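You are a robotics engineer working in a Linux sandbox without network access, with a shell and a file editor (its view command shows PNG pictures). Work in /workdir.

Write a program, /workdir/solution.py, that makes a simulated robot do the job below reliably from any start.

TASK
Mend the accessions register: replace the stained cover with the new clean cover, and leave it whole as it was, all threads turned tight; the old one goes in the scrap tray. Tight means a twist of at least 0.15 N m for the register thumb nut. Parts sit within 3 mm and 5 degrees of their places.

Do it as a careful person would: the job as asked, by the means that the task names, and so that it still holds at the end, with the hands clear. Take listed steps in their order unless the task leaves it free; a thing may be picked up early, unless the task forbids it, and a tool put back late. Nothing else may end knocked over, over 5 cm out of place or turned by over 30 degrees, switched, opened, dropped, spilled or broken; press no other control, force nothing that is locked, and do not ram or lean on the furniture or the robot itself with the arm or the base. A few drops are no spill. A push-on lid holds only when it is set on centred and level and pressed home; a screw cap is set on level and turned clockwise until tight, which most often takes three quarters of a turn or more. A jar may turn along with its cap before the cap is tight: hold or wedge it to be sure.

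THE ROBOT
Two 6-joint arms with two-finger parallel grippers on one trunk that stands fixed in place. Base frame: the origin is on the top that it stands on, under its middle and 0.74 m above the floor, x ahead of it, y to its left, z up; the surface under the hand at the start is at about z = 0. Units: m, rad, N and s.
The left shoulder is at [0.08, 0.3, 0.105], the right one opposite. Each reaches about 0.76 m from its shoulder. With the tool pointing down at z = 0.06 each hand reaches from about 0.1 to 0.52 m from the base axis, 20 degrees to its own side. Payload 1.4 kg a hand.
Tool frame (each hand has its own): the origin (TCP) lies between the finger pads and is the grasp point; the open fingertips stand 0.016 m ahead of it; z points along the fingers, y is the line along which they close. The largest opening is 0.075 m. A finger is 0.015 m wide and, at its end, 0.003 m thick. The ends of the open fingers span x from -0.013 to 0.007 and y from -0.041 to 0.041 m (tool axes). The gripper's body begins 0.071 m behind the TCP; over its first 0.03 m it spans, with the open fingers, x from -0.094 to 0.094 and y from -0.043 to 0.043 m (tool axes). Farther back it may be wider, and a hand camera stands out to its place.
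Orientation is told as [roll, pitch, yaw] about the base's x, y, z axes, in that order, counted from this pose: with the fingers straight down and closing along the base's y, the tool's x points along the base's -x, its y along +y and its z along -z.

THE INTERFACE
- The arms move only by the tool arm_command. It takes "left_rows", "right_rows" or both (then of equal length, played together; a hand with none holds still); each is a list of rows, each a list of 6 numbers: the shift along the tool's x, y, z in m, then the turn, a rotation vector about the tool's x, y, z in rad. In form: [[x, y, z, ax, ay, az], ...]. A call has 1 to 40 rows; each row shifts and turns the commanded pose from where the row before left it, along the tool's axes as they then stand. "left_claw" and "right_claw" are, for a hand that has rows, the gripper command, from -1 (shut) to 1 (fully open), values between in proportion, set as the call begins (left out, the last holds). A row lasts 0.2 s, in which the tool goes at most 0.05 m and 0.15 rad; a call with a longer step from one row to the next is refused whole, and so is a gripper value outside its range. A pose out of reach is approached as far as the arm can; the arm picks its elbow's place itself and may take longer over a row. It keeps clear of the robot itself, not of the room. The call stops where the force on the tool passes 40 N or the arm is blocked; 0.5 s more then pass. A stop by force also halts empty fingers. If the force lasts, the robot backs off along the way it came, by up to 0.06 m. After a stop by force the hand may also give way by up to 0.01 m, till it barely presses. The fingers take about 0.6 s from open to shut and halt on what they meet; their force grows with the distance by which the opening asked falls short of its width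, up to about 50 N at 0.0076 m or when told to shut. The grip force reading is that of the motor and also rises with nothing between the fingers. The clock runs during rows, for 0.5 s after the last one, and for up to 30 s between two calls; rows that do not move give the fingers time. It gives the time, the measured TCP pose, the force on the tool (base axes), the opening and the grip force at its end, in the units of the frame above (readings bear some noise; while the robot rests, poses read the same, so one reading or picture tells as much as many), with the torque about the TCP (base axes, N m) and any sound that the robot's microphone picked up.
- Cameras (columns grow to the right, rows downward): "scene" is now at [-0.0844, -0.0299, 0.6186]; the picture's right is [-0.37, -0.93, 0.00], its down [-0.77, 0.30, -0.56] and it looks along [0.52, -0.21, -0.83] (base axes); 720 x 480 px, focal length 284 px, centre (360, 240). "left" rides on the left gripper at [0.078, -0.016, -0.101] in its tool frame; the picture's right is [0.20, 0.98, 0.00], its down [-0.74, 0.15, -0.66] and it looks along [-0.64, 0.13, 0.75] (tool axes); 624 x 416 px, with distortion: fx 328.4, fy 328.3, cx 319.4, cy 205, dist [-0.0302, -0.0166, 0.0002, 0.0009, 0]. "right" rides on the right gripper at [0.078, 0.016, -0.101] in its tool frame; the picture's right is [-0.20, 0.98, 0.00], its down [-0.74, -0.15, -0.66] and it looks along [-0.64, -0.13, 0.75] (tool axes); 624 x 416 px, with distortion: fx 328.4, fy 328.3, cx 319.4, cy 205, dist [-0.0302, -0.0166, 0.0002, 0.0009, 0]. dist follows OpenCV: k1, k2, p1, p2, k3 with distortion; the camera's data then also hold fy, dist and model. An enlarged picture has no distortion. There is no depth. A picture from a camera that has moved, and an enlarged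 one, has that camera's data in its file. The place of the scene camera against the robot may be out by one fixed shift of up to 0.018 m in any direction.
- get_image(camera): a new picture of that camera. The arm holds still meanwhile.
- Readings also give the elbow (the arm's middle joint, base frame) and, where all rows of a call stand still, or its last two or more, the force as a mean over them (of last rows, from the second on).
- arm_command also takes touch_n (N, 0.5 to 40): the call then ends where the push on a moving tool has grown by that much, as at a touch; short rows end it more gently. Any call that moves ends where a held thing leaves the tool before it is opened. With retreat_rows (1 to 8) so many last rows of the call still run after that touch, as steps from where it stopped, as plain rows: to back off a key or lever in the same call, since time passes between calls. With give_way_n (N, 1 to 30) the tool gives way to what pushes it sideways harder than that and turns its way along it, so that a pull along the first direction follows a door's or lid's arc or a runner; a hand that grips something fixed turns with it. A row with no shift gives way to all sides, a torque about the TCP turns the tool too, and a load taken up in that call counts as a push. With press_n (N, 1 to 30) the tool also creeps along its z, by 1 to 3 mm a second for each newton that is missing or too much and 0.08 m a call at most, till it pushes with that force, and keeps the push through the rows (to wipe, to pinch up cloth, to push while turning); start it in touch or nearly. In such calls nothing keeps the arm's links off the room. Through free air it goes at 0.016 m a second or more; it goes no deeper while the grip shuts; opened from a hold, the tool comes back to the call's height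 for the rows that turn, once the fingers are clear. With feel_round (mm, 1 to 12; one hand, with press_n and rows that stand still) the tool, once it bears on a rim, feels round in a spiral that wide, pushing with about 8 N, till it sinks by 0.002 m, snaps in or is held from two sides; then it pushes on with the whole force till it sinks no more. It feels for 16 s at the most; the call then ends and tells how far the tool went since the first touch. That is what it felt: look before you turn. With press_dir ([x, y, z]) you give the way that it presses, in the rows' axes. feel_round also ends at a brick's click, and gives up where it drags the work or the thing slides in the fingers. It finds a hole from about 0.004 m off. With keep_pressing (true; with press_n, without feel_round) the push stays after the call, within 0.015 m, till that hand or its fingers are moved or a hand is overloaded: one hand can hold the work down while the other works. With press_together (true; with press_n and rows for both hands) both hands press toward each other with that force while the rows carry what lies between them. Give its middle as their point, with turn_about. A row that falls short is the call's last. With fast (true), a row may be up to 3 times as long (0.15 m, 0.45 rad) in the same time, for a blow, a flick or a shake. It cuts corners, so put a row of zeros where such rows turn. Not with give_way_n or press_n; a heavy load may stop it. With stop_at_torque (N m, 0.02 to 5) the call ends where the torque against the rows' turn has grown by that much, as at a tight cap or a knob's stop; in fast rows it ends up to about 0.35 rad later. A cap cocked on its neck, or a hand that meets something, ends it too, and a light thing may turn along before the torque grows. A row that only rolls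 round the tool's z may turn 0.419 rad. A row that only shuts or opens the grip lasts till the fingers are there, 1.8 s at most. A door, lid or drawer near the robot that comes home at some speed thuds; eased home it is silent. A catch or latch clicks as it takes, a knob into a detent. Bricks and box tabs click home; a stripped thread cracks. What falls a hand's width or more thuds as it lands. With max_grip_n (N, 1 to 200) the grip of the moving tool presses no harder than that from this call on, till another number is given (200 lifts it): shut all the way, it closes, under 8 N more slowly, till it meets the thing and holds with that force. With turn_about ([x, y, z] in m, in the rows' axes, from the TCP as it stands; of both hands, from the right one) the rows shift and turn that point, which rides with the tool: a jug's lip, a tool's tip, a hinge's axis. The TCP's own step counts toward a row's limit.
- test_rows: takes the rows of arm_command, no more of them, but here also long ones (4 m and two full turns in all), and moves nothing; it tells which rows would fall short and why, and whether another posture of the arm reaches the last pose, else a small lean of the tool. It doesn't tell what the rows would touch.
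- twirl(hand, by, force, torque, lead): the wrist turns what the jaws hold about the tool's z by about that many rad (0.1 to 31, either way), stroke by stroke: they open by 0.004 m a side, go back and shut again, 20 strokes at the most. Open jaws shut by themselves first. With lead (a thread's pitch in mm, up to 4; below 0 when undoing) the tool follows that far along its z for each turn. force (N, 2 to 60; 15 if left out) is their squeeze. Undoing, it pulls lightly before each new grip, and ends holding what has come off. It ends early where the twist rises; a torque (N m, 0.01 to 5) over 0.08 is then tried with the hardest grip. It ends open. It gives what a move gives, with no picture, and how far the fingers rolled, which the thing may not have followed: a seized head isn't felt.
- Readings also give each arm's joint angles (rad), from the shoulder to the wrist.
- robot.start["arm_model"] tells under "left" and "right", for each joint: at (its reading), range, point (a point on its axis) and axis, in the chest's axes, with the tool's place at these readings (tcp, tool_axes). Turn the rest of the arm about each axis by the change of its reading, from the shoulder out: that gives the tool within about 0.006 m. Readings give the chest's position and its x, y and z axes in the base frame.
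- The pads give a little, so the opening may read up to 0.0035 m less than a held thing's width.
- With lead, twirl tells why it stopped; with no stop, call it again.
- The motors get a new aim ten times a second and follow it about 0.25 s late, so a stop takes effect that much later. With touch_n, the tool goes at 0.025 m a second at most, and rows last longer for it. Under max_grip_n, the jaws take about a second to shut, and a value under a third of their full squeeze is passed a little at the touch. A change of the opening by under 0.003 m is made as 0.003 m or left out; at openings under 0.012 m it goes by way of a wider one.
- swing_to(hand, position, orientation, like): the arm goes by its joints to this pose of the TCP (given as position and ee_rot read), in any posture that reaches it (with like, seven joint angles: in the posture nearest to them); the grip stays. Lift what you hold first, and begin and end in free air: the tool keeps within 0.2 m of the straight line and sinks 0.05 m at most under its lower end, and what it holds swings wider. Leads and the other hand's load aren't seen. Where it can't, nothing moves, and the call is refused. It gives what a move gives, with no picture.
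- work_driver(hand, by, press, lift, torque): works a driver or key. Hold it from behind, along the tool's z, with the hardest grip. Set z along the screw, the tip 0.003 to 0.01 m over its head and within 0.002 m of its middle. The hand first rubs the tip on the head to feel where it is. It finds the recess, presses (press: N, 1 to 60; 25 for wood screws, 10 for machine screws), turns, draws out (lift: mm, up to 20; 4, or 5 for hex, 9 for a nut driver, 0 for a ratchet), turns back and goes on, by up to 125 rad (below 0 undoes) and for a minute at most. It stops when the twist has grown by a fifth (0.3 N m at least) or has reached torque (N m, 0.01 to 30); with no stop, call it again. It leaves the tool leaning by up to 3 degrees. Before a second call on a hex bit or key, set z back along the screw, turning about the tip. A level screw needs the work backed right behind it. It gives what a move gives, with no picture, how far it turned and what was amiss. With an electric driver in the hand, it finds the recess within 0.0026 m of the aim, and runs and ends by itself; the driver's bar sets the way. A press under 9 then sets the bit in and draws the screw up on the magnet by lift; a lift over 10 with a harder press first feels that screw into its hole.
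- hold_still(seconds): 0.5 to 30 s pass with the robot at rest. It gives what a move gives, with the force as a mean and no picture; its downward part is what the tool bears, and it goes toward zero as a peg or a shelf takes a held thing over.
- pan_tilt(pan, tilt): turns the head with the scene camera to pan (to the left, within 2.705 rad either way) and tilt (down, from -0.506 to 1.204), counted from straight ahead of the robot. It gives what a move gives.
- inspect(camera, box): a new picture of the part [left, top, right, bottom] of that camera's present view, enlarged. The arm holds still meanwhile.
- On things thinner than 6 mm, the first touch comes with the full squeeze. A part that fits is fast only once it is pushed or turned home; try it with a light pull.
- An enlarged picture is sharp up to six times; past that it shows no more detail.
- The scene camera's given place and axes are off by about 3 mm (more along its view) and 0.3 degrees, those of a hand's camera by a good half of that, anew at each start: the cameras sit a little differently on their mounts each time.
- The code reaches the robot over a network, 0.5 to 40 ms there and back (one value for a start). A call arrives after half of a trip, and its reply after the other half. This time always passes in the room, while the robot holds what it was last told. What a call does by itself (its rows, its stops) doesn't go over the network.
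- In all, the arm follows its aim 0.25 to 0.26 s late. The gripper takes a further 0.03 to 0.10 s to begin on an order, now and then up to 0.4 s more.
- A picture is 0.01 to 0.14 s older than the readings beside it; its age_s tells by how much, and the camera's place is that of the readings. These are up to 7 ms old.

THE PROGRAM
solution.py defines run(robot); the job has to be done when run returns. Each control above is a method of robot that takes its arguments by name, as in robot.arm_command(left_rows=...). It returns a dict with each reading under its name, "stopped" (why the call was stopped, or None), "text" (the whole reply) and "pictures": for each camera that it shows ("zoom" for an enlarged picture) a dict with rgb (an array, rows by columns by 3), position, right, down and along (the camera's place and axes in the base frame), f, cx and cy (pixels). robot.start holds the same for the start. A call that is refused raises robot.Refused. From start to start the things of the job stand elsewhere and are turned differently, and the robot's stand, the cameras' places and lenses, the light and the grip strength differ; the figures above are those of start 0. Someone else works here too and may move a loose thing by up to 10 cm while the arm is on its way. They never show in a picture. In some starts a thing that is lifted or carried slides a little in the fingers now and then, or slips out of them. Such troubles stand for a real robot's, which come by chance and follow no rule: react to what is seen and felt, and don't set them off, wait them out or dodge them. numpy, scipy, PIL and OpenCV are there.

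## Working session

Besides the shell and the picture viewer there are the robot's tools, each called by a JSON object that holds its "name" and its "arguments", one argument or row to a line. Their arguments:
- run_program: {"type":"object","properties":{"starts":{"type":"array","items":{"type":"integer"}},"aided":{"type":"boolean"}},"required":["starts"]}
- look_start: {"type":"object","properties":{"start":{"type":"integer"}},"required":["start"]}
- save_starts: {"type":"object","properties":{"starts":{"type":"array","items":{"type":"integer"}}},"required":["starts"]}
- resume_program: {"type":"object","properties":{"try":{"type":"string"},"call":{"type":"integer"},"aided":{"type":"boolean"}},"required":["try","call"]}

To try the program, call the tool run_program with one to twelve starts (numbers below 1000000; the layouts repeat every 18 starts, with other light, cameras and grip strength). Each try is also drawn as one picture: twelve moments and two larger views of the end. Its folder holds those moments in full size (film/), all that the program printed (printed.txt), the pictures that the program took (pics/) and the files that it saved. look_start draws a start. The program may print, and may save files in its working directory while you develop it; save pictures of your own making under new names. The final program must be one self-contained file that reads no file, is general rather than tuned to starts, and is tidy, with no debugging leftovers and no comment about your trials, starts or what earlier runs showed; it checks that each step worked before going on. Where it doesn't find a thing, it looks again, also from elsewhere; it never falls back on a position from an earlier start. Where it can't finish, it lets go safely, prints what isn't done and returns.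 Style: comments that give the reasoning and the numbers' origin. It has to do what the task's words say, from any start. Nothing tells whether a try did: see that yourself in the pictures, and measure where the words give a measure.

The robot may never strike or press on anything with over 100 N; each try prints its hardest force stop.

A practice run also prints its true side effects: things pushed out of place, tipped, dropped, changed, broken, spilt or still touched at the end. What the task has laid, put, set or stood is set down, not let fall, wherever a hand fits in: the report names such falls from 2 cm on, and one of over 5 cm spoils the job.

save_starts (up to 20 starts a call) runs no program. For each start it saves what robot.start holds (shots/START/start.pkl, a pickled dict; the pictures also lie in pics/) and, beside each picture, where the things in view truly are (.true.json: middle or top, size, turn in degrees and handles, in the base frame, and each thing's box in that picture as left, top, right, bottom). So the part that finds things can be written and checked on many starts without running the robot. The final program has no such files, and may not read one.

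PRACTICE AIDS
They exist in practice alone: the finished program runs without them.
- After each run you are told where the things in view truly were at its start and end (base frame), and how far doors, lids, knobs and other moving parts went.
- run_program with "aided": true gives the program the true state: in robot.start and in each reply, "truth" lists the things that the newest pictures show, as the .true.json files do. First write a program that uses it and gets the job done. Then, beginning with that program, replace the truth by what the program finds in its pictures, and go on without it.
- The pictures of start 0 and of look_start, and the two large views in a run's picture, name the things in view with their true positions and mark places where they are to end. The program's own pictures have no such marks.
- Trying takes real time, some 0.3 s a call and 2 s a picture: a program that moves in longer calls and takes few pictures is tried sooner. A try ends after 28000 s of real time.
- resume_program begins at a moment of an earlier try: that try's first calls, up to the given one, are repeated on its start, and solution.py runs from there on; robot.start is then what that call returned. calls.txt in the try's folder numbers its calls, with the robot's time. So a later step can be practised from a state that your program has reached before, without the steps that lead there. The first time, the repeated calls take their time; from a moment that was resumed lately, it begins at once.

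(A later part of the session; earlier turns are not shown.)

```bash
cd /workdir && cat src/p6_job.py
```

```text
# ------------------------------------------------------------------------------------- the job

NUT_OPENING, BAR_OPENING = 0.052, 0.052       # 12 mm of play to either side
TIGHT = 0.36             # N m as read: up to 0.12 of it is the wrist's friction; the pads slip near 0.55


def nut_grip(foot, yaw):
    """The tool about a nut whose underside is there: tips at the knurl's foot, nut in the pads' middle."""
    return pointing_down(foot + (NUT_HUB + FINGERTIP) * UP, yaw) @ pose((0.002, 0, 0))


def bar_grips():
    """Ways to take a cover across its bar, tips 2 mm over the board, each with a cost.

    Tilting the hand along the bar, or taking it off its middle, lengthens the reach.
    """
    for yaw, tilt, along in itertools.product((np.pi / 2, -np.pi / 2), (0, 0.15, -0.15, 0.3, -0.3, 0.45, -0.45),
                                              (0, 0.018, -0.018)):
        if tilt * along * yaw >= 0:
            tips = pointing_down((BAR_X, along, BOARD + 0.002), yaw) @ pose(rotation=spin((0, tilt, 0)))
            yield tips @ pose((0.002, 0, -FINGERTIP)), abs(tilt) + 15 * abs(along)


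class Job(Bench):

    def __init__(self, robot):
        super().__init__(robot)
        self.worker = self.holder = None      # the arm that turns the nuts, and the other one
        self.holding = False
        self.turns_out = [0.0, 0.0]           # how far each nut is from its seat; None when it is off

    def find_things(self):
        self.survey([self.register, self.new, self.tray])
        self.room.add(Overhead(self.head, 0), [self.register, self.new, self.tray])
        self.old.lies(self.register.pose, 0.005)
        bar = place(self.register.pose, POSTS.mean(0))
        self.worker = min(self.arms, key=lambda arm: norm(bar - arm.base) + (self.register.pose[1, 0] * arm.base[1]))
        self.holder = self.other(self.worker)

    def posts_near_first(self):
        return np.argsort(norm(place(self.register.pose, POSTS) - self.worker.base, axis=1))

    # ---- holding the register

    def hold_pose(self):
        """Shut fingertips on the cover's free end, leaning just enough to leave the other hand its room."""
        arm, register = self.holder, self.register.pose
        sweep, radii = self.worker.body(np.vstack([self.arc(post, np.linspace(0, 1, 9)) for post in (0, 1)]))
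        sweep, radii = sweep.reshape(-1, 3), np.tile(radii, len(sweep))
        turns = np.arange(12) * np.pi / 6
        goals, costs = [], []
        for y, lean, toward, yaw in itertools.product((0, 0.055, -0.055), (0.2, 0.4, 0.6, 0.8), turns, turns):
            axes = spin(lean * spin(toward * UP)[0]) @ spin(yaw * UP) @ FINGERS_DOWN
            goals.append(pose((0.085, y, BOARD), axes) @ pose((0.002, 0, -FINGERTIP)))
            costs.append(0.03 * lean + 0.1 * abs(y))
        goals, costs = np.array(goals), np.array(costs)
        angles, reached = arm.solve(register @ goals, margin=0.2)
        reached &= arm.solve(raised(register, 0.03) @ goals)[1]
        if not reached.any():
            raise Trouble('the register is out of the second hand\'s reach')
        goals, costs, angles = goals[reached], costs[reached], angles[reached]
        centres, own = arm.body(angles)
        apart = (cdist(centres.reshape(-1, 3), sweep) - radii).min(1).reshape(len(goals), -1) - own
        above = centres[:, -10:-4, 2] - own[-10:-4] - POST_TOP + SPACE
        room = np.min([apart.min(1), above.min(1), self.clearance(arm, angles)], axis=0)
        return goals[np.argmax(np.minimum(room, SPACE) - costs - 0.002 * abs(angles[:, WRIST_ROLL]))]

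    def hold(self):
        """Press the register down with 12 N. It is so light that the turning hand would drag it."""
        if self.holding:
            return
        arm, register = self.holder, self.register
        self.rest(self.worker)
        grip = self.hold_pose()
        arm.jaws(FULL_OPENING)
        spot = place(register.pose, (0.06, 0, 0.09))
        self.travel(arm, pointing_down(spot, bearing(spot - arm.base)))
        self.look(arm, register, tries=20)
        arm.jaws(0, 20)
        self.travel(arm, raised(register.pose @ grip, 0.04))
        arm.settle(raised(register.pose @ grip, 0.012), within=0.003)
        self.holding = True
        arm.line(raised(register.pose @ grip, -0.005), step=0.005, touching=True)
        self.press()

    def press(self):
        """Wind each joint's spring by the torque that the push needs."""
        arm = self.holder
        wind = arm.chain.jacobian(arm.angles, place(arm.read_pose, FINGERTIP * UP)).T @ (-12 * UP) / STIFFNESS
        goal = arm.angles + wind + np.clip(wind, -FRICTION, FRICTION)
        arm.send(arm.aim + eased(4)[:, None] * (goal - arm.aim))

    def release(self):
        if self.holding:
            arm, self.holding = self.holder, False
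            arm.send(arm.aim + eased(4)[:, None] * (arm.angles - arm.aim))
            self.rest(arm)

    # ---- turning nuts

    def nut_foot(self, post):
        """The middle of a nut's underside on its post, in the register's frame."""
        turns = THREAD_TURNS if self.turns_out[post] is None else self.turns_out[post]
        return POSTS[post] + PITCH * np.clip(turns, 0, THREAD_TURNS) * UP

    def arc_poses(self, post, shares):
        """Grips about a nut, from the wrist's clockwise end (share 0) to its other end (share 1)."""
        arm, foot = self.worker, place(self.register.pose, self.nut_foot(post))
        yaws = bearing(foot - arm.base) + np.linspace(-2.2, 2.2, 111)
        yaws = yaws[arm.solve_leaning([nut_grip(foot, yaw) for yaw in yaws], 0.16)[1]]
        if len(yaws) < 60 or np.diff(yaws).max() > 0.05:
            raise Trouble('a nut is out of reach')
        return np.array([nut_grip(foot, yaw) for yaw in yaws[0] + np.asarray(shares) * np.ptp(yaws)])

    def arc(self, post, shares, lift=0.0):
        poses = self.arc_poses(post, shares)
        poses[:, 2, 3] += lift
        return self.worker.solve_leaning(poses, 0.3)[0]

    def share_now(self, post):
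        ends = tool_yaw(self.arc_poses(post, (0, 0.5, 1)))
        return 0.5 + wrap(tool_yaw(self.worker.tool) - ends[1]) / ((ends[2] - ends[0]) % (2 * np.pi))

    def reach_nut(self, post, share):
        """Open jaws about a nut, coming down at mid-arc, from where the camera sees the most."""
        self.hold()
        self.register.lies(self.register.pose, 0.003)
        self.approach(self.worker, self.register, inv(self.register.pose) @ self.arc_poses(post, [0.5])[0],
                      NUT_OPENING)
        self.wind_back(post, share)

    def wind_back(self, post, share):
        """Open the jaws and swing them round the nut, 4 mm higher on the way so as not to scrape the bar."""
        arm, start = self.worker, self.share_now(post)
        steps = eased(int(12 * abs(share - start)) + 3)
        arm.follow(self.arc(post, start + steps * (share - start), 0.004 * np.sin(np.pi * steps)),
                   opening=NUT_OPENING, wait=1, fast=True)
        # The register creeps a little with each stroke. Not every view shows enough of it.
        arm.measure(self.register, arm.picture())
        arm.settle(self.arc_poses(post, [share])[0], within=0.002)

    def grip_nut(self, force):
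        self.worker.jaws(0, force)
        if not 2 * NUT_RADIUS - 0.004 < self.worker.width < 2 * NUT_RADIUS + 0.003:
            raise Trouble('the jaws missed a thumb nut')

    def stroke(self, post, share, rows=15, **options):
        """Turn the gripped nut till the wrist is at that share of its arc. False if that was stopped."""
        arm, start, roll = self.worker, self.share_now(post), self.worker.angles[WRIST_ROLL]
        steps = eased(int(rows * abs(share - start)) + 2)
        through = arm.follow(self.arc(post, start + steps * (share - start)), touching=True, **options)
        self.turns_out[post] += (arm.angles[WRIST_ROLL] - roll) / (2 * np.pi)
        return through

    def comes_off(self):
        """Pull the gripped nut up. A free one follows; one on its thread yields 3 mm at most."""
        arm = self.worker
        start = arm.tool
        arm.line(raised(start, 0.009), step=0.004, lean=0.3, touching=True)
        if arm.tool[2, 3] - start[2, 3] > 0.0055:
            return True
        arm.line(start, step=0.004, touching=True)
        return False

    def unscrew(self, post):
        arm, nut = self.worker, self.nuts[post]
        self.reach_nut(post, 0)
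        while self.turns_out[post] < 3 * THREAD_TURNS:
            self.grip_nut(30)
            self.stroke(post, 1, fast=True)
            if self.turns_out[post] > THREAD_TURNS and arm.width > 0.018 and self.comes_off():
                self.turns_out[post] = None
                arm.load, arm.held = nut, inv(nut_grip(0 * UP, 0) @ pose(arm.error[arm.SEAT]) @ arm.mount)
                return
            self.wind_back(post, 0)
        raise Trouble('a thumb nut does not come off')

    # ---- parking nuts

    def parking_place(self, start):
        """The nearest bit of bare table with room for the hand."""
        arm = self.worker
        spots = np.dstack([GRID, np.zeros(GRID.shape[:2])])[self.room.table][::7]
        parked = [nut for nut, turns in zip(self.nuts, self.turns_out) if turns is None and nut is not arm.load]
        free = np.min([thing.distance(spots) for thing in [self.register, self.new, self.tray] + parked], axis=0)
        radius = norm(spots - arm.base, axis=1)
        spots = spots[(free > 0.045) & (radius > 0.19) & (radius < 0.4)]
        grips = np.array([nut_grip(spot, bearing(spot - arm.base)) for spot in spots]).reshape(-1, 4, 4)
        angles, reached = arm.solve(grips)
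        if not reached.any():
            raise Trouble('there is no room to put a nut down')
        room = np.minimum(self.clearance(arm, angles), SPACE)
        return spots[np.argmin(norm(spots - start, axis=1) - 10 * room + ~reached)]

    def carry_nut(self, foot, yaw):
        """Carry the nut low, so that a slip does no harm: it is high only over the register."""
        arm = self.worker
        start = arm.tool @ inv(arm.grip)
        rolls = arm.angles[WRIST_ROLL], wrap(yaw - bearing(foot - arm.base))
        yaw_now = tool_yaw(arm.tool)
        turn = wrap(yaw - yaw_now - (rolls[1] - rolls[0])) + rolls[1] - rolls[0]
        steps = eased(int(max(norm(foot - start[:3, 3]) / 0.015, abs(turn) / 0.09)) + 4)
        feet = start[:3, 3] + steps[:, None] * (foot - start[:3, 3])
        feet[:, 2] = np.interp(self.register.distance(feet), (0.03, 0.07), (POST_TOP + 0.013, 0.03))
        path, reached = arm.solve_leaning([nut_grip(*row) for row in zip(feet, yaw_now + steps * turn)], 0.4)
        arm.line(nut_grip(np.r_[start[:2, 3], feet[0, 2]], yaw_now), step=0.008, lean=0.4)
        if not arm.follow(path[reached]) or arm.width < 0.018:
            raise Trouble('a thumb nut has slipped')

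    def take_nut_off(self, post):
        arm, nut = self.worker, self.nuts[post]
        if self.turns_out[post] is not None:
            self.unscrew(post)
            spot = self.parking_place(arm.tool[:3, 3] * [1, 1, 0])
            yaw = bearing(spot - arm.base)
            self.carry_nut(spot, yaw)
            self.put_down(arm, nut_grip(spot, yaw) @ inv(arm.grip), NUT_OPENING)
            nut.lies(level(nut.pose[:3, 3] * [1, 1, 0], 0), 0.003)
        self.look(arm, nut, tries=20)

    # ---- moving covers

    def carrying_height(self, covers):
        """Just over the pages and the tray's rim, but over the posts when near them."""
        posts = place(self.register.pose, POSTS)
        local = (posts[None, :, :2] - covers[:, None, :2, 3]) @ covers[:, :2, :2]
        return np.interp(outside(local, *COVER_SIZE).min(1), (0.03, 0.07), (POST_TOP + 0.012, 0.04))

    def grip_costs(self, arm, covers):
        """For each cover pose and each grip, the cost of working there; infinite if out of reach."""
        grips, costs = map(np.array, zip(*bar_grips()))
        lifted = covers.copy()
        lifted[:, 2, 3] = self.carrying_height(covers)
        angles, reached = arm.solve((lifted[:, None] @ grips).reshape(-1, 4, 4), margin=0.07)
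        result = np.full(len(reached), np.inf)
        which = np.flatnonzero(reached)
        which = which[arm.solve(covers[which // len(grips)] @ grips[which % len(grips)], margin=0.07)[1]] \
            if len(which) else which
        if len(which):
            cramped = np.maximum(SPACE - self.clearance(arm, angles[which]), 0)
            result[which] = costs[which % len(grips)] + 20 * cramped
        return result.reshape(len(covers), -1)

    def stopovers(self, cover):
        """Poses at which a cover can be laid down for a new grip: on bare table, or on the bare pages."""
        steps = np.arange(-0.16, 0.161, 0.04)
        poses = np.array([level((*(cover.pose[:2, 3] + (x, y)), 0), yaw)
                          for x in steps for y in steps for yaw in np.arange(16) * np.pi / 8])
        rims = COVER_RIM @ poses[:, :3, :3].swapaxes(1, 2) + poses[:, None, :3, 3]
        fits = self.room.table[cells(rims)].all(1) & (self.room.clearance(rims).min(1) > 0.02)
        for thing in (self.register, self.tray, self.old, self.new):
            if thing is not cover:
                fits &= thing.distance(rims).min(1) > 0.025
        for point, space in [(nut.pose[:3, 3], 0.04) for nut in self.nuts if nut.pose is not None] + [(POLE[0], 0.07)] \
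                + [(arm.base, 0.11) for arm in self.arms]:
            local = ((point - poses[:, :3, 3])[:, None] @ poses[:, :3, :3])[:, 0]
            fits &= outside(local, *COVER_SIZE) > space
        # Shifted by 0.08 m along the pages, the cover's middle is still 0.02 m within their end.
        return np.array([*poses[fits], *(self.register.pose @ pose((x, 0, 0)) for x in (0.06, 0.08))])

    def plan(self, cover, goals, arms):
        """The arm, grip and pose for a cover's next move to one of the goals, and whether it is the last."""
        grips = [grip for grip, _ in bar_grips()]
        here = {arm: self.grip_costs(arm, cover.pose[None])[0] for arm in self.arms}
        there = {arm: self.grip_costs(arm, goals) for arm in arms}
        arm = min(arms, key=lambda arm: (here[arm] + there[arm]).min())
        costs = here[arm] + there[arm]
        goal, grip = np.unravel_index(costs.argmin(), costs.shape)
        best, least = (arm, grips[grip], goals[goal], True), costs.min()
        # Laying the cover down on the way is worth it only to avoid a very awkward grip.
        if least > 1.5:
            stops = self.stopovers(cover)
            at_stop = {arm: self.grip_costs(arm, stops) for arm in self.arms}
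            onward = np.min([(at_stop[arm] + there[arm].min(0)).min(1) for arm in arms], axis=0)
            onward += 1 + np.array([norm(gap(cover.pose, stop) * [2, 2, 0, 0, 0, 0.2]) for stop in stops])
            for arm in self.arms:
                costs = here[arm] + at_stop[arm] + onward[:, None]
                stop, grip = np.unravel_index(costs.argmin(), costs.shape)
                if costs.min() < least:
                    best, least = (arm, grips[grip], stops[stop], False), costs.min()
        return best if least < np.inf else None

    def carry_cover(self, arm, goal):
        """Carry the cover, level and low, to above a pose."""
        def above(covers):
            heights = self.carrying_height(covers)
            return np.array([level((*cover[:2, 3], z), heading(cover)) for cover, z in zip(covers, heights)])

        def options():
            for path in self.routes(arm, arm.angles, end[0]):
                covers = above(arm.tool_at(path) @ inv(arm.grip))
                path, reached = arm.solve_leaning(covers @ arm.grip, 0.06)
                if reached.all():
                    yield path, self.clearance(arm, path, covers)

        end, reached = arm.solve_leaning(above(goal[None]) @ arm.grip, 0.06)
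        if not reached[0]:
            raise Trouble(f'the {arm.side} hand cannot reach')
        if not arm.follow(self.roomiest(options())):
            raise Trouble(f'the {arm.load.name} was stopped on its way')
        self.check_load(arm)

    def pick_cover(self, arm, cover, grip):
        self.rest(self.other(arm))
        # On the register, the pages hide the edges of the board.
        cover.edges = register_edges if cover.pose[2, 3] > 0.015 else cover_edges
        self.approach(arm, cover, grip, BAR_OPENING)
        self.take(arm, cover, 2 * BAR_HALF, 50)
        if cover is self.top:
            self.register.lies(level((*cover.pose[:2, 3], PAGES_TOP), heading(cover.pose)), 0.003)
            self.top = None
        arm.line(raised(arm.tool, self.carrying_height(cover.pose[None])[0] - cover.pose[2, 3]), step=0.005)
        cover.edges = cover_edges
        self.check_load(arm)

    def bring(self, cover, goals, arms):
        """Get a cover into a hand that can take it to one of the goals. Returns that arm and goal."""
        for _ in range(4):
            move = self.plan(cover, goals(), arms)
            if move is None:
                self.pull_nearer(cover)
                continue
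            arm, grip, goal, last = move
            self.pick_cover(arm, cover, grip)
            if last:
                return arm, goal
            self.carry_cover(arm, goal)
            self.put_down(arm, goal, BAR_OPENING)
            cover.lies(level((*cover.pose[:2, 3], goal[2, 3]), heading(cover.pose)), 0.003)
        raise Trouble(f'the {cover.name} cannot be brought to its place')

    def pull_nearer(self, cover):
        """Hook the fingers behind the bar of a cover that is too far to grip, and slide it toward its free end."""
        arm = min(self.arms, key=lambda arm: norm(cover.pose[:3, 3] - arm.base))
        pulls = np.arange(0.04, 0.161, 0.02)
        costs = self.grip_costs(arm, np.array([cover.pose @ pose((pull, 0, 0)) for pull in pulls])).min(1)
        hooks = np.array([pointing_down((-HALF_LENGTH - 0.018, 0, 0.004), np.pi)
                          @ pose(rotation=spin((0, -tilt, 0))) @ pose(-FINGERTIP * UP) for tilt in np.arange(0, 0.61, 0.1)])
        hooks = hooks[arm.solve_leaning(raised(cover.pose, 0.02) @ hooks, 0.06)[1]]
        if not len(hooks) or costs.min() == np.inf:
            raise Trouble(f'the {cover.name} is out of reach')
        pull = pulls[np.argmin(costs + 5 * pulls)]
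        self.rest(self.other(arm))
        self.approach(arm, cover, hooks[0], 0.04)
        # The leaning fingers meet the bar's top edge some 0.01 m before their tips would.
        arm.line(cover.pose @ pose((pull + 0.015, 0, 0)) @ hooks[0], step=0.008, lean=0.2, touching=True)
        cover.lies(cover.pose @ pose((pull + 0.005, 0, 0)), 0.008)
        arm.line(pose(-0.008 * cover.pose[:3, 0] + 0.008 * UP) @ arm.tool, step=0.008, lean=0.2)
        self.rise(arm)
        self.look(arm, cover, tries=20)

    def draw_near_new_cover(self):
        """Done first, while no nuts lie in its way."""
        for _ in range(3):
            if self.plan(self.new, self.register.pose[None], [self.worker]):
                return
            self.pull_nearer(self.new)
        raise Trouble('the clean cover is out of reach')

    def in_tray(self):
        """Cover poses in the tray, shifted toward the free end to leave the outer finger room."""
        return np.array([self.tray.pose @ level(TRAY_FLOOR * UP, yaw) @ pose((0.006, 0, 0)) for yaw in (0, np.pi)])

    def scrap_old_cover(self):
        self.release()
        if self.top is self.old:
            self.old.lies(self.register.pose, 0.002)
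        arm, goal = self.bring(self.old, self.in_tray, self.arms)
        self.carry_cover(arm, goal)
        self.put_down(arm, goal, 0.04)
```

```bash
cd /workdir && cat src/p2_fit.py src/p3_scene.py
```

```text
# --------------------------------------------------------------- fitting outlines to pictures

class View:
    """A picture with its camera's model."""

    def __init__(self, picture):
        self.image = picture['rgb'].astype(np.float32)
        self.size = np.array(self.image.shape[1::-1])
        axes = np.array([picture['right'], picture['down'], picture['along']]).T
        self.pose = pose(picture['position'], Rotation.from_matrix(axes).as_matrix())
        self.focal = np.array([picture['f'], picture.get('fy', picture['f'])])
        # The given centre counts from the picture's corner, OpenCV from a pixel's middle.
        self.centre = np.array([picture['cx'], picture['cy']]) - 0.5
        self.distortion = picture.get('dist')
        self.hidden = np.zeros(self.image.shape[:2], np.uint8)

    def pixels(self, points):
        """Where points, given in the camera's frame, appear."""
        depth = np.maximum(points[..., 2], 1e-3)
        x, y = points[..., 0] / depth, points[..., 1] / depth
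        if self.distortion is not None:
            k1, k2, p1, p2, k3 = self.distortion
            r2 = np.minimum(x * x + y * y, 2.0)       # the polynomial folds back far outside
            gain = 1 + r2 * (k1 + r2 * (k2 + r2 * k3))
            x, y = (x * gain + 2 * p1 * x * y + p2 * (r2 + 2 * x * x),
                    y * gain + p1 * (r2 + 2 * y * y) + 2 * p2 * x * y)
        return np.stack([x, y], -1) * self.focal + self.centre

    def box(self, point, width):
        """A part of the picture, that many pixels wide, about a point in the camera's frame."""
        size = np.array([width, width * 2 // 3])
        corner = np.clip(self.pixels(point) - size / 2, 0, self.size - size).astype(int)
        return np.r_[corner, corner + size].tolist()

    def hide(self, points):
        """Mark what lies behind a convex body, given in the camera's frame, as unseen."""
        outline = np.clip(self.pixels(points), -5000, 5000).astype(np.int32)
        cv2.fillConvexPoly(self.hidden, cv2.convexHull(outline), 1)

    def hide_balls(self, centres, radii):
        """The same for balls, given in the base frame."""
        for centre, radius in zip(place(inv(self.pose), centres), radii):
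            if centre[2] > radius:
                sight = Rotation.align_vectors([centre], [UP])[0].as_matrix()
                self.hide(place(pose(centre, sight), ring((0, 0, 0), radius)))

    def shows(self, pixels):
        inside = ((pixels > 3) & (pixels < self.size - 4)).all(-1)
        column, row = np.moveaxis(np.clip(pixels, 0, self.size - 1).astype(int), -1, 0)
        return inside & (self.hidden[row, column] == 0)

    def colours(self, pixels):
        pixels = pixels.astype(np.float32)
        return cv2.remap(self.image, pixels[..., 0], pixels[..., 1], cv2.INTER_LINEAR,
                         borderMode=cv2.BORDER_REPLICATE)


# Each kind of edge weighs red, green and blue so that the sum rises from inside to outside.
# Polished brass mirrors its surroundings, so on it any change of colour counts.
STEP, THIN_LINE, ANY_CHANGE = 0, 1, 2
GOLD_LINE = (0, 1, 0, THIN_LINE)
BOARD_EDGE = (-0.3, 1, -0.7, STEP)
BAR_EDGE = (1, 0, -0.3, STEP)
TO_DARKER = (-0.33, -0.33, -0.33, STEP)
TO_BRIGHTER = (0.33, 0.33, 0.33, STEP)
BRASS_EDGE = (0, 0, 0, ANY_CHANGE)


def line(start, end, outward, kind, step=0.004):
    """Samples of a straight edge, each a row of point, direction, outward side and kind."""
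    start, end = np.array(start, float), np.array(end, float)
    count = int(norm(end - start) / step)
    points = np.linspace(start, end, count + 2)[1:-1]
    return np.c_[points, np.tile(np.r_[(end - start) / norm(end - start), outward, kind], (count, 1))]


def circle(centre, radius, kind, count=20):
    outward = ring((0, 0, 0), 1, count)
    return np.c_[centre + radius * outward, np.cross(UP, outward), outward, np.tile(kind, (count, 1))]


def cover_edges(eye, on_register=False):
    """The edges of a cover that show from that eye, which is given in the cover's frame."""
    long, wide, inner = HALF_LENGTH, HALF_WIDTH, BAR_X + BAR_HALF
    edges = [line((x, -GOLD_Y, BOARD), (x, GOLD_Y, BOARD), (1, 0, 0), GOLD_LINE) for x in GOLD_X]
    for side in (-1, 1):
        y, outward, facing = side * wide, (0, side, 0), side * eye[1] > wide
        edges.append(line((GOLD_X[0], side * GOLD_Y, BOARD), (GOLD_X[1], side * GOLD_Y, BOARD),
                          outward, GOLD_LINE))
        edges.append(line((-long, y, BAR_TOP), (inner, y, BAR_TOP), outward,
                          TO_DARKER if facing else BAR_EDGE, 0.003))
        # Where a side of the register faces the eye, its pages blur the board's outline.
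        if not (facing and on_register):
            z = 0 if facing else BOARD
            edges.append(line((inner + 0.007, y, z), (long, y, z), outward, BOARD_EDGE))
        if not on_register:
            edges.append(circle(np.array([BAR_X, side * HOLE_Y, BAR_TOP]), HOLE_RADIUS, TO_BRIGHTER))
    if not (eye[0] > long and on_register):
        z = 0 if eye[0] > long else BOARD
        edges.append(line((long, -wide, z), (long, wide, z), (1, 0, 0), BOARD_EDGE))
    for x, foot, outward in ((-long, 0, -1), (inner, BOARD, 1)):
        facing = outward * (eye[0] - x) > 0
        edges.append(line((x, -wide, BAR_TOP), (x, wide, BAR_TOP), (outward, 0, 0),
                          TO_DARKER if facing else BAR_EDGE))
        if facing:
            edges.append(line((x, -wide, foot), (x, wide, foot), (outward, 0, 0), BAR_EDGE))
    return np.vstack(edges)


def register_edges(eye):
    return cover_edges(eye, on_register=True)


def nut_edges(eye):
    """The nut's top face, which ends at the roots of the knurl, its bore, and its near foot."""
    top = NUT_HEIGHT * UP
    foot = circle(NUT_HUB * UP, NUT_RADIUS, BRASS_EDGE, 48)
    facing = (foot[:, 6:8] * (eye - foot[:, :3])[:, :2]).sum(1) > 0.3 * norm(eye[:2])
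    return np.vstack([circle(top, NUT_FACE, BRASS_EDGE, 48), circle(top, BORE_RADIUS, BRASS_EDGE, 32), foot[facing]])


def find_edges(view, frame, edges, reach):
    """Seek each sample's edge across its direction, up to that many pixels to either side."""
    points = place(frame, edges[:, :3])
    pixels = view.pixels(points)
    along = view.pixels(place(frame, edges[:, :3] + 1e-4 * edges[:, 3:6])) - pixels
    along /= norm(along, axis=1)[:, None] + 1e-12
    across = np.c_[-along[:, 1], along[:, 0]]
    outward = ((view.pixels(place(frame, edges[:, :3] + 1e-4 * edges[:, 6:9])) - pixels) * across).sum(1)
    across *= np.sign(outward)[:, None]
    offsets = np.arange(-reach - 5, reach + 6)
    track = pixels[:, None] + offsets[:, None] * across[:, None]
    profile = np.mean([view.colours(track + shift * along[:, None]) for shift in (-1.5, 0, 1.5)], 0)
    # The square root evens out the grain between dark and bright places.
    profile = np.sqrt(profile + 4)
    signal = (profile * edges[:, None, 9:12]).sum(-1)
    half_line = max(1.0, 5 * np.median(abs(outward)))          # 0.5 mm, in pixels
    response = np.choose(edges[:, 12:].astype(int), [
        2.5 * gaussian_filter1d(signal, 1.0, order=1),
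        -2 * half_line ** 2 * gaussian_filter1d(signal, half_line, order=2),
        2.5 * norm(gaussian_filter1d(profile, 1.2, axis=1, order=1), axis=-1)])[:, 4:-4]
    before, here, after = response[:, :-2], response[:, 1:-1], response[:, 2:]
    score = np.where((here >= before) & (here > after), here, 0) * (1 - 0.5 * (offsets[5:-5] / reach) ** 2)
    best = np.arange(len(edges)), score.argmax(1)
    bend = np.minimum(before[best] - 2 * here[best] + after[best], -1e-9)
    shift = np.clip(best[1] - reach + 0.5 * (before[best] - after[best]) / bend, -reach, reach)
    found = pixels + shift[:, None] * across
    seen = (points[:, 2] > 0.02) & view.shows(pixels)
    return found, across, seen, seen & view.shows(found) & (score[best] > 0.45)


class Fit:
    """The pose in the camera's frame at which a model's edges lie best on a picture.

    The doubt is the covariance of the shift and turn away from the guess. It holds the fit
    wherever the visible edges don't, and tells how far to seek.
    """

    def __init__(self, view, model, guess, doubt, tries=1):
        starts = np.random.default_rng(0).multivariate_normal(np.zeros(6), doubt, tries)
        starts[0] = 0
        blur = np.sqrt(np.trace(doubt[:3, :3]) + 0.05 ** 2 * np.trace(doubt[3:, 3:]))
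        widest = np.clip(1.5 * blur * view.focal[0] / norm(guess[:3, 3]), 5, 20)
        reaches = [reach for reach in (20, 14, 10, 7, 5, 3, 3) if reach <= widest]
        results = [self.descend(view, model, guess, inv(doubt), twist, reaches) for twist in starts]
        _, self.twist, self.doubt, matched, seen = max(results, key=lambda result: result[0])
        self.pose = nudged(guess, self.twist)
        # Lengthwise and crosswise edges must both agree, or a thing that has been pushed along
        # one of its sides would pass.
        self.matched = len(matched)
        self.share = min(np.sum(abs(matched[:, 3 + axis]) > 0.7) / max(np.sum(abs(seen[:, 3 + axis]) > 0.7), 16)
                         for axis in (0, 1))
        self.convincing = self.matched >= 35 and self.share > 0.4

    @staticmethod
    def descend(view, model, guess, prior, twist, reaches):
        for reach in reaches:
            frame = nudged(guess, twist)
            edges = model(inv(frame)[:3, 3])
            found, across, seen, sharp = find_edges(view, frame, edges, reach)
            found, across = found[sharp], across[sharp]
            for step in range(5):
                frame = nudged(guess, twist)
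                points = place(frame, edges[sharp, :3])
                miss = ((view.pixels(points) - found) * across).sum(1)
                slope = across * view.focal / points[:, 2:]
                slope = np.c_[slope, -(slope * points[:, :2]).sum(1) / points[:, 2]]
                jacobian = np.c_[slope, np.cross(points - frame[:3, 3], slope)]
                # Stray edges fade out as the scale shrinks. Neighbouring samples share their
                # errors, so three of them count as one.
                scale = max(0.6 * reach / (1 + 0.6 * step), 0.7)
                weight = 1 / (3 * scale ** 2 * (1 + (miss / scale) ** 2) ** 2)
                certainty = jacobian.T @ (jacobian * weight[:, None]) + prior
                twist = twist - np.linalg.solve(certainty, jacobian.T @ (weight * miss) + prior @ twist)
        merit = np.sum(1 / (1 + miss ** 2)) - twist @ prior @ twist
        return merit, twist, inv(certainty), edges[sharp][abs(miss) < 1.5], edges[seen]


# ------------------------------------------------------------------ finding things from above

CELL = 0.004
GRID = np.dstack(np.meshgrid(np.arange(-0.24, 0.84, CELL), np.arange(-0.76, 0.76, CELL), indexing='ij'))


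def cells(points):
    """The grid's row and column under each point."""
    index = np.rint((points[..., :2] - GRID[0, 0]) / CELL).astype(int)
    return tuple(np.moveaxis(np.clip(index, 0, np.array(GRID.shape[:2]) - 1), -1, 0))


def outside(points, half_length, half_width):
    """How far points lie outside a rectangle about the origin; negative within."""
    return np.maximum(abs(points[..., 0]) - half_length, abs(points[..., 1]) - half_width)


class Overhead:
    """A picture redrawn as seen from straight above, true for things at one height.

    Its cells are sorted by their colour relative to the table's wood, which cancels the light
    and the camera's tint. The limits lie between the log ratios measured on the parts.
    """

    def __init__(self, view, height):
        points = place(inv(view.pose), np.dstack([GRID, np.full(GRID.shape[:2], height)]))
        pixels = view.pixels(points)
        self.seen = view.shows(pixels) & (points[..., 2] > 0.05)
        colour = np.log(view.colours(pixels) + 4)
        # Most of what is orange in front of the robot is the table.
        orange = (np.diff(colour) < -0.15).all(-1) & (outside(GRID - (0.25, 0), 0.25, 0.5) < 0)
        wood = np.median(colour[self.seen & orange], axis=0)
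        red, green, blue = np.moveaxis(colour - wood, -1, 0)
        redness, yellowness = red - green, green - blue
        grey = (redness < -0.19) & (yellowness < -0.2)
        self.wood = (abs(redness) < 0.12) & (abs(yellowness) < 0.16) & (green > -1.1)
        self.red = (redness > 0.2) & (yellowness < -0.15)
        self.stain = (abs(redness - 0.02) < 0.18) & (yellowness < -0.18) & (green > -0.5)
        self.black = (redness < -0.1) & (yellowness < -0.2) & (green < -0.4)
        self.grey = grey & (green > -0.6) & (green < 0.3)
        self.white = grey & (green >= 0.3)
        self.brass = (yellowness > 0.22) & (redness < 0.3)

    def match(self, pattern, turn):
        """The pose at which a pattern agrees best with the colours, and how well (1 is perfect).

        A pattern is a list of a region, the cells that speak for it, and those against it.
        Hidden cells count for nothing. The yaws are searched coarsely, then finely.
        """
        reach = np.arange(-46, 47) * CELL
        local = np.dstack(np.meshgrid(reach, reach, indexing='ij'))
        votes = [(self.seen * (1.0 * pro - contra)).astype(np.float32) for _, pro, contra in pattern]

        def best_at(yaw):
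            points = local @ spin(yaw * UP)[:2, :2]
            weights = [region(points).astype(np.float32) for region, _, _ in pattern]
            score = sum(cv2.filter2D(vote, -1, weight / weight.sum(), borderType=cv2.BORDER_CONSTANT)
                        for vote, weight in zip(votes, weights)) / len(pattern)
            cell = np.unravel_index(score.argmax(), score.shape)
            return score[cell], yaw, *GRID[cell]

        coarse = max(best_at(yaw) for yaw in np.arange(0, turn, np.radians(10)))
        score, yaw, x, y = max(best_at(coarse[1] + step) for step in np.radians(np.arange(-6, 6.1, 1.5)))
        return level((x, y, 0), yaw), score

    def find_cover(self, stained):
        def bar(points):
            return outside(points - (BAR_X, 0), BAR_HALF, HALF_WIDTH) < 0

        def red_part(points):
            return outside(points - (-0.066, 0), 0.009, HALF_WIDTH) < 0

        def telling_part(points):          # where the old cover has its stain
            return outside(points - (0.04, -0.015), 0.055, 0.05) < 0

        def board(points):
            return outside(points - (BAR_HALF, 0), HALF_LENGTH - BAR_HALF, HALF_WIDTH) < 0

        def surround(points):
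            return abs(outside(points, HALF_LENGTH, HALF_WIDTH) - 0.015) < 0.008

        telling, cloth = self.stain if stained else self.red, self.red | self.stain
        # The leaflet shows covers too, but on white paper.
        return self.match([(bar, self.black, ~self.black & ~self.brass),
                           (red_part, self.red, ~self.red), (telling_part, telling, ~telling),
                           (board, cloth, ~cloth),
                           (surround, self.wood | self.grey, 3 * self.white + self.red)], 2 * np.pi)

    def find_tray(self):
        def rim(points):
            return abs(outside(points, *TRAY_HALF) + 0.012) < 0.012

        def surround(points):
            return abs(outside(points, *TRAY_HALF) - 0.012) < 0.012

        metal = self.grey | self.black | self.white
        return self.match([(rim, metal, ~metal), (surround, self.wood, metal),
                           (lambda points: outside(points, *TRAY_HALF) < -0.02, self.grey, ~self.grey)], np.pi)


class Thing:
    """A part of the job: where it is believed to be, and how surely."""

    def __init__(self, name, edges, half_size):
        self.name, self.edges, self.half_size = name, edges, half_size
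        self.pose = self.doubt = self.witness = None

    def lies(self, frame, shift, tilt=0.0):
        """Note a pose that is good to that shift. With no doubt of its tilt, its height is known too."""
        self.pose, self.witness = frame, None
        self.doubt = np.array([shift, shift, 0.1 * tilt, tilt, tilt, 6 * shift])

    def distance(self, points):
        """How far points, seen from above, lie outside its outline."""
        return outside((points[..., :2] - self.pose[:2, 3]) @ self.pose[:2, :2], *self.half_size)


class Room:
    """Where the table is, and where something tall stands on it: the leaflet, by its white paper."""

    LEAN = 0.35          # the leaflet leans back by 0.5 m per m; only part of that is counted on

    def __init__(self):
        self.table = np.zeros(GRID.shape[:2], bool)
        self.tall = np.zeros(GRID.shape[:2], np.uint8)
        self.distance = np.ones(GRID.shape[:2])

    def add(self, overhead, low_things):
        low = np.any([thing.distance(GRID) < 0.01 for thing in low_things], axis=0)
        self.table |= binary_fill_holes(binary_closing(overhead.seen & overhead.wood | low, iterations=3))
        paper = binary_closing(overhead.seen & overhead.white & ~low, iterations=2)
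        for outline in cv2.findContours(paper.astype(np.uint8), cv2.RETR_EXTERNAL, cv2.CHAIN_APPROX_SIMPLE)[0]:
            if cv2.contourArea(outline) * CELL ** 2 > 0.01:
                cv2.fillConvexPoly(self.tall, cv2.convexHull(outline), 1)
        if self.tall.any():
            self.distance = CELL * (distance_transform_edt(1 - self.tall) - distance_transform_edt(self.tall))

    def clearance(self, points):
        return self.distance[cells(points)] + self.LEAN * points[..., 2]
```

```bash
cd /workdir && cat dev/rec.py dev/e10.py dev/mk.sh dev/lib.py dev/t8.py; ls runs/013_start31; tail -45 runs/013_start31/trace.txt | cut -c1-260
```

```text
# ======== development only
import pickle, os, time, traceback, sys
np.set_printoptions(precision=3,suppress=True,linewidth=200)
class Rec:
    def __init__(s,robot): s.robot=robot; s.log=[]; s.start=robot.start; s.note={}; s.Refused=robot.Refused; s.last=robot.start; s.n=0; s.t=robot.start['time']
    def __getattr__(s,name):
        def f(**kw):
            r=getattr(s.robot,name)(**kw);s.n+=1
            s.log.append(dict(name=name,kw=kw,r=r,note=dict(s.note),n=s.n))
            if 'time' in r: s.last=r;s.t=r['time']
            if r.get('stopped'): say('STOP',r['stopped'][:110])
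            return r
        return f
    def save(s): pickle.dump(dict(start=s.start,log=s.log),open('log.pkl','wb'))
RB=None;OUT=None
def say(*a):
    OUT.write(f'[{RB.n} {RB.t:.0f}] '+' '.join(f'{x:.3f}' if isinstance(x,float) else str(x) for x in a)+'\n');OUT.flush()
def truth(name,r=None): return [level([*t['centre'][:2],t['foot_top_z'][0]],np.radians(t['yaw'])) for t in (r or RB.last).get('truth',[]) if t['name']==name and 'centre' in t]
def draw(view,frame,model,name=None):
    im=view.image.astype('u1');E=model(inv(frame)[:3,3]);found,across,seen,sharp=find_edges(view,frame,E,3);u=view.pixels(place(frame,E[:,:3]))
    good=sharp&(abs(((u-found)*across).sum(1))<1.5)
    for p,s,g in zip(u,seen,good):
        if s: cv2.circle(im,(int(round(p[0])),int(round(p[1]))),1,(0,255,0) if g else (0,128,255),-1)
    if name: cv2.imwrite(name,im[...,::-1])
    return im
_fit=Fit.__init__
def _fit2(s,view,model,guess,doubt,tries=1):
    _fit(s,view,model,guess,doubt,tries)
    say('fit',model.__name__,'OK' if s.convincing else 'FAIL',s.matched,round(s.share,2),(s.twist[:3]*1e3).round(1),np.degrees(s.twist[3:]).round(1))
    draw(view,s.pose,model,f'f{RB.n:03d}.jpg')
Fit.__init__=_fit2
def _trace(cls,names):
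    for name in names:
        if not hasattr(cls,name): continue
        def mk(name,f):
            def g(s,*a,**k):
                say('>',name,*[getattr(x,'side',None) or getattr(x,'name',None) or (x if np.isscalar(x) else '') for x in a]);return f(s,*a,**k)
            return g
        setattr(cls,name,mk(name,getattr(cls,name)))
_trace(Job,'survey hold release reach_nut unscrew carry_nut take put_down pick_cover carry_cover pull_nearer approach recover lower_onto tighten screw_down put_nut_on'.split())
_follow=Arm.follow
def _follow2(s,path,touching=False,**o):
    r=_follow(s,path,touching,**o);d=gap(s.tool_at(path[-1])[0],s.tool)
    say('  mv',s.side[0],len(path),'F' if o.get('fast') else '','T' if touching else '','tcp',(s.tool[:3,3]*1e3).round(1),'miss',(d[:3]*1e3).round(1),((s.angles-path[-1])*1e3).round(0).astype(int),'w',round(s.width*1e3,1),'F',s.reading('wrist_force'),'Mz',s.reading('moment')[2]);return r
Arm.follow=_follow2
CK='/workdir/tmp/ck';os.makedirs(CK,exist_ok=True)
def _key(r): return '%.1f_%.4f_%.4f_%.4f'%(r['time'],r['left_position'][0],r['left_position'][1],r['right_position'][1])
class _P(pickle.Pickler):
    def persistent_id(s,o):
        if o is RB: return ('rb',)
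        if isinstance(o,type(say)) and o.__name__.endswith('_edges'): return ('g',o.__name__)
        if isinstance(o,type) and globals().get(o.__name__) is o and o.__name__ in ('Job','Arm','Chain','Room','Thing','View','Nut'): return ('g',o.__name__)
class _U(pickle.Unpickler):
    def persistent_load(s,p): return RB if p[0]=='rb' else globals()[p[1]]
def checkpoint(job,label):
    r=RB.hold_still(seconds=.5);say('CHECKPOINT',label,'call',RB.n)
    _P(open(f'{CK}/{_key(r)}.pkl','wb')).dump((job,label,RB.n,{k:v for k,v in RB.start.items() if k!='pictures'}))
def restore():
    if RB.start['time']==0: return Job(RB),None
    job,label,RB.n,RB.start=_U(open(f'{CK}/{_key(RB.start)}.pkl','rb')).load();return job,label
def stages(steps):
    job,label=restore();names=[n for n,_ in steps]
    for n,f in steps[0 if label is None else names.index(label)+1:]:
        say('=====',n);f(job);checkpoint(job,n)
    return job
def run(robot):
    global RB,OUT
    RB=Rec(robot);OUT=open('trace.txt','w')
    try: go()
    except Exception: say(traceback.format_exc());print(traceback.format_exc()[-600:])
    finally: RB.save()
def bare(j):
    a=j.worker;j.rest(j.holder);j.rest(a);j.scene();j.scene(j.register.pose[:3,3]);a.jaws(.028)
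    for yaw in (np.pi/2,-np.pi/2):
        for dx,h in ((.035,.035),(.035,.06)):
            T=raised(j.register.pose@pointing_down((BAR_X+dx,0,.021),yaw),h)
            if a.solve([T])[1][0]: j.travel(a,T);RB.note=dict(reg=j.register.pose,cam=a.camera());a.picture();a.picture(place(j.register.pose,POSTS[int(yaw<0)]));RB.note={}
def go():
    stages([('find',Job.find_things),('pull',Job.draw_near_new_cover),('nut0',lambda j:j.take_nut_off(j.posts_near_first()[0])),('nut1',lambda j:j.take_nut_off(j.posts_near_first()[1])),('scrap',Job.scrap_old_cover),('bare',bare)])
cd /workdir; cat src/p*.py dev/rec.py dev/$1 > solution.py
import glob,pickle,time,json,os,sys
exec(''.join(open(f).read() for f in sorted(glob.glob('/workdir/src/p*.py'))))
np.set_printoptions(precision=3,suppress=True,linewidth=200)
def loadlog(run): return pickle.load(open(f'/workdir/runs/{run}/log.pkl','rb'))
def shot(s): return pickle.load(open(f'/workdir/shots/{s}/start.pkl','rb'))
def shot_truth(s): return json.load(open(glob.glob(f'/workdir/shots/{s}/pics/*scene*.true.json')[0]))['things']
def tpose(things,name): return [level([*t['centre'][:2],t['foot_top_z'][0]],np.radians(t['yaw'])) for t in things if t['name']==name and 'centre' in t]
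def montage(ims,cols,name,rgb=True):
    h=max(i.shape[0] for i in ims);w=max(i.shape[1] for i in ims);W=np.zeros((h*((len(ims)+cols-1)//cols),w*cols,3),'u1')
    for k,i in enumerate(ims):
        if i.ndim==2: i=np.dstack([i]*3)
        W[k//cols*h:k//cols*h+i.shape[0],k%cols*w:k%cols*w+i.shape[1]]=np.clip(i,0,255)
    cv2.imwrite(name,W[...,::-1] if rgb else W)
def draw(view,frame,model,name=None):
    im=view.image.astype('u1');E=model(inv(frame)[:3,3]);found,across,seen,sharp=find_edges(view,frame,E,3);u=view.pixels(place(frame,E[:,:3]))
    good=sharp&(abs(((u-found)*across).sum(1))<1.5)
    for p,s,g in zip(u,seen,good):
        if s: cv2.circle(im,(int(round(p[0])),int(round(p[1]))),1,(0,255,0) if g else (0,128,255),-1)
    if name: cv2.imwrite(name,im[...,::-1])
    return im
class R: pass
exec(open('/workdir/dev/lib.py').read());sys.path.insert(0,'dev');from plot import *
# commanded joint angles by integrating the rows; lag against direction of the last motion
def series(run,side='left'):
    L=loadlog(run);rb=R();rb.start=L['start'];a=Arm(rb,side);C=a.read_pose.copy();aim=a.angles.copy();out=[]
    for e in L['log']:
        if e['name']!='arm_command' or side+'_rows' not in e['kw']: continue
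        q0=a.angles.copy();aim0=aim.copy();prev=aim.copy();last=np.zeros(6)
        for row in e['kw'][side+'_rows']:
            C=C@pose(row[:3],spin(row[3:]));aim=a.chain.inverse(C[None],aim)[0][0];d=aim-prev;last=np.where(abs(d)>3e-4,d,last);prev=aim.copy()
        a.take_reading(e['r'])
        if e['r']['stopped']: C=a.read_pose.copy();aim=a.angles.copy();continue
        out.append(dict(n=e['n'],lag=aim-a.angles,dq=a.angles-q0,daim=aim-aim0,last=last,fast=e['kw'].get('fast',False),w=a.width,q=a.angles.copy(),r=norm((a.read_pose[:3,3]-a.base)[:2]),rows=len(e['kw'][side+'_rows']),F=a.reading('wrist_force')))
    return out
if __name__=='__main__':
  ps=[]
  for run in sys.argv[1:]:
    S=[s for s in series(run) if s['w']>.035]
    for j in range(6):
        g=lambda c:([s['n'] for s in S if c(s)],[s['lag'][j]*1e3 for s in S if c(s)])
        sets=[g(lambda s:not s['fast'] and s['dq'][j]>.002 and s['rows']>6),g(lambda s:not s['fast'] and s['dq'][j]<-.002 and s['rows']>6),g(lambda s:not s['fast'] and s['dq'][j]>.002 and s['rows']<=6),g(lambda s:not s['fast'] and s['dq'][j]<-.002 and s['rows']<=6),g(lambda s:s['fast'])]
        ps.append(panel([x if len(x[0]) else ([0],[0]) for x in sets],w=480,h=300,title=f'{run} j{j} long+ blue, long- red, short+ green, short- orange'))
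  grid(ps,3,'tmp/m.png')
calls.txt
f005.jpg
f006.jpg
f010.jpg
f012.jpg
f019.jpg
f025.jpg
f034.jpg
f036.jpg
f041.jpg
f046.jpg
f051.jpg
f058.jpg
f065.jpg
f070.jpg
f075.jpg
f082.jpg
f089.jpg
f096.jpg
f109.jpg
f113.jpg
f115.jpg
f120.jpg
film
film.png
log.pkl
pics
printed.txt
solution.py
trace.txt
[109 250] fit nut_edges OK 89 0.900 [ 0.8 -6.6 -4.3] [ 0.2  0.1 -0. ]
[110 251] CHECKPOINT nut0 call 110
[110 251] ===== nut1
[110 251] > unscrew 1
[110 251] > reach_nut 1 0
[110 251] > hold
[110 251] > approach left register  0.052
[112 258]   mv l 21   tcp [487.8 168.9 102.7] miss [12.5 26.9 -1.6] [-79  47 -76  43 -12  79] w 51.500 F [-3.7  1.7 -1.2] Mz 0.070
[113 258] fit register_edges OK 104 0.940 [-1.   1.2  1.6] [ 0.  -0.1  0.1]
[114 260]   mv l 3   tcp [486.6 170.6  67.7] miss [ 9.4 29.6 -5. ] [-77  14  -3   2 -12  25] w 51.500 F [-0.4 -0.1  0.8] Mz 0.030
[115 260] fit register_edges OK 122 0.910 [ 0.2 -0.1 -0. ] [ 0.1 -0.  -0. ]
[116 262]   mv l 3   tcp [490.5 180.9  62.2] miss [13.4 39.8  7.5] [-91 -18   0   1  11  -1] w 51.500 F [ 7.4 -1.3  4.1] Mz 0.080
[117 264]   mv l 4   tcp [490.2 180.4  61.7] miss [13.  39.3  7. ] [-96 -10 -11   9  -7  -3] w 51.500 F [-5.5  5.6 -0.1] Mz 0.040
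[118 266]   mv l 4   tcp [489.1 181.   60. ] miss [12.  40.   5.2] [-90 -12   1   5  11   0] w 51.500 F [-3.1  3.   1.7] Mz -0.010
[119 269]   mv l 9 F  tcp [487.3 171.3  53.9] miss [ 6.8 29.6 -0.8] [-79  -5   6   2 -31  16] w 51.500 F [ 5.  -2.3  1.2] Mz 0.060
[120 269] fit register_edges FAIL 105 0.030 [-0.4 -0.7 -1.5] [ 0.1  0.2 -0.2]
[121 271]   mv l 3   tcp [491.8 167.9  57.2] miss [11.3 26.2  2.4] [-76  -1 -11  -1 -32   7] w 51.500 F [-4.4  1.6  0.5] Mz 0.040
[122 272]   mv l 3   tcp [487.8 175.5  51.7] miss [ 7.3 33.8 -3.1] [-81  -2  12   0 -12   4] w 51.500 F [ 0.3  2.  -0.1] Mz 0.050
[123 274]   mv l 4   tcp [492.5 171.2  57.6] miss [12.  29.5  2.8] [-75  -1 -11   2 -11   3] w 51.500 F [-6.6  3.1 -1.9] Mz 0.020
[124 277] Traceback (most recent call last):
  File "solution.py", line 1437, in run
    try: go()
         ~~^^
  File "solution.py", line 1447, in go
    stages([('find',Job.find_things),('pull',Job.draw_near_new_cover),('nut0',lambda j:j.take_nut_off(j.posts_near_first()[0])),('nut1',lambda j:j.take_nut_off(j.posts_near_first()[1])),('scrap',Job.scrap_old_cover),('bare',bare)])
    ~~~~~~^^^^^^^^^^^^^^^^^^^^^^^^^^^^^^^^^^^^^^^^^^^^^^^^^^^^^^^^^^^^^^^^^^^^^^^^^^^^^^^^^^^^^^^^^^^^^^^^^^^^^^^^^^^^^^^^^^^^^^^^^^^^^^^^^^^^^^^^^^^^^^^^^^^^^^^^^^^^^^^^^^^^^^^^^^^^^^^^^^^^^^^^^^^^^^^^^^^^^^^^^^^^^^^^^^^^^^^^^^^^^
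  File "solution.py", line 1432, in stages
    say('=====',n);f(job);checkpoint(job,n)
                   ~^^^^^
  File "solution.py", line 1447, in <lambda>
    stages([('find',Job.find_things),('pull',Job.draw_near_new_cover),('nut0',lambda j:j.take_nut_off(j.posts_near_first()[0])),('nut1',lambda j:j.take_nut_off(j.posts_near_first()[1])),('scrap',Job.scrap_old_cover),('bare',bare)])
                                                                                                                                                 ~~~~~~~~~~~~~~^^^^^^^^^^^^^^^^^^^^^^^^^
  File "solution.py", line 1208, in take_nut_off
    self.unscrew(post)
    ~~~~~~~~~~~~^^^^^^
  File "solution.py", line 1405, in g
    say('>',name,*[getattr(x,'side',None) or getattr(x,'name',None) or (x if np.isscalar(x) else '') for x in a]);return f(s,*a,**k)
                                                                                                                         ~^^^^^^^^^^
  File "solution.py", line 1164, in unscrew
    self.grip_nut(30)
    ~~~~~~~~~~~~~^^^^
  File "solution.py", line 1140, in grip_nut
    raise Trouble('the jaws missed a thumb nut')
<run_path>.Trouble: the jaws missed a thumb nut
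```

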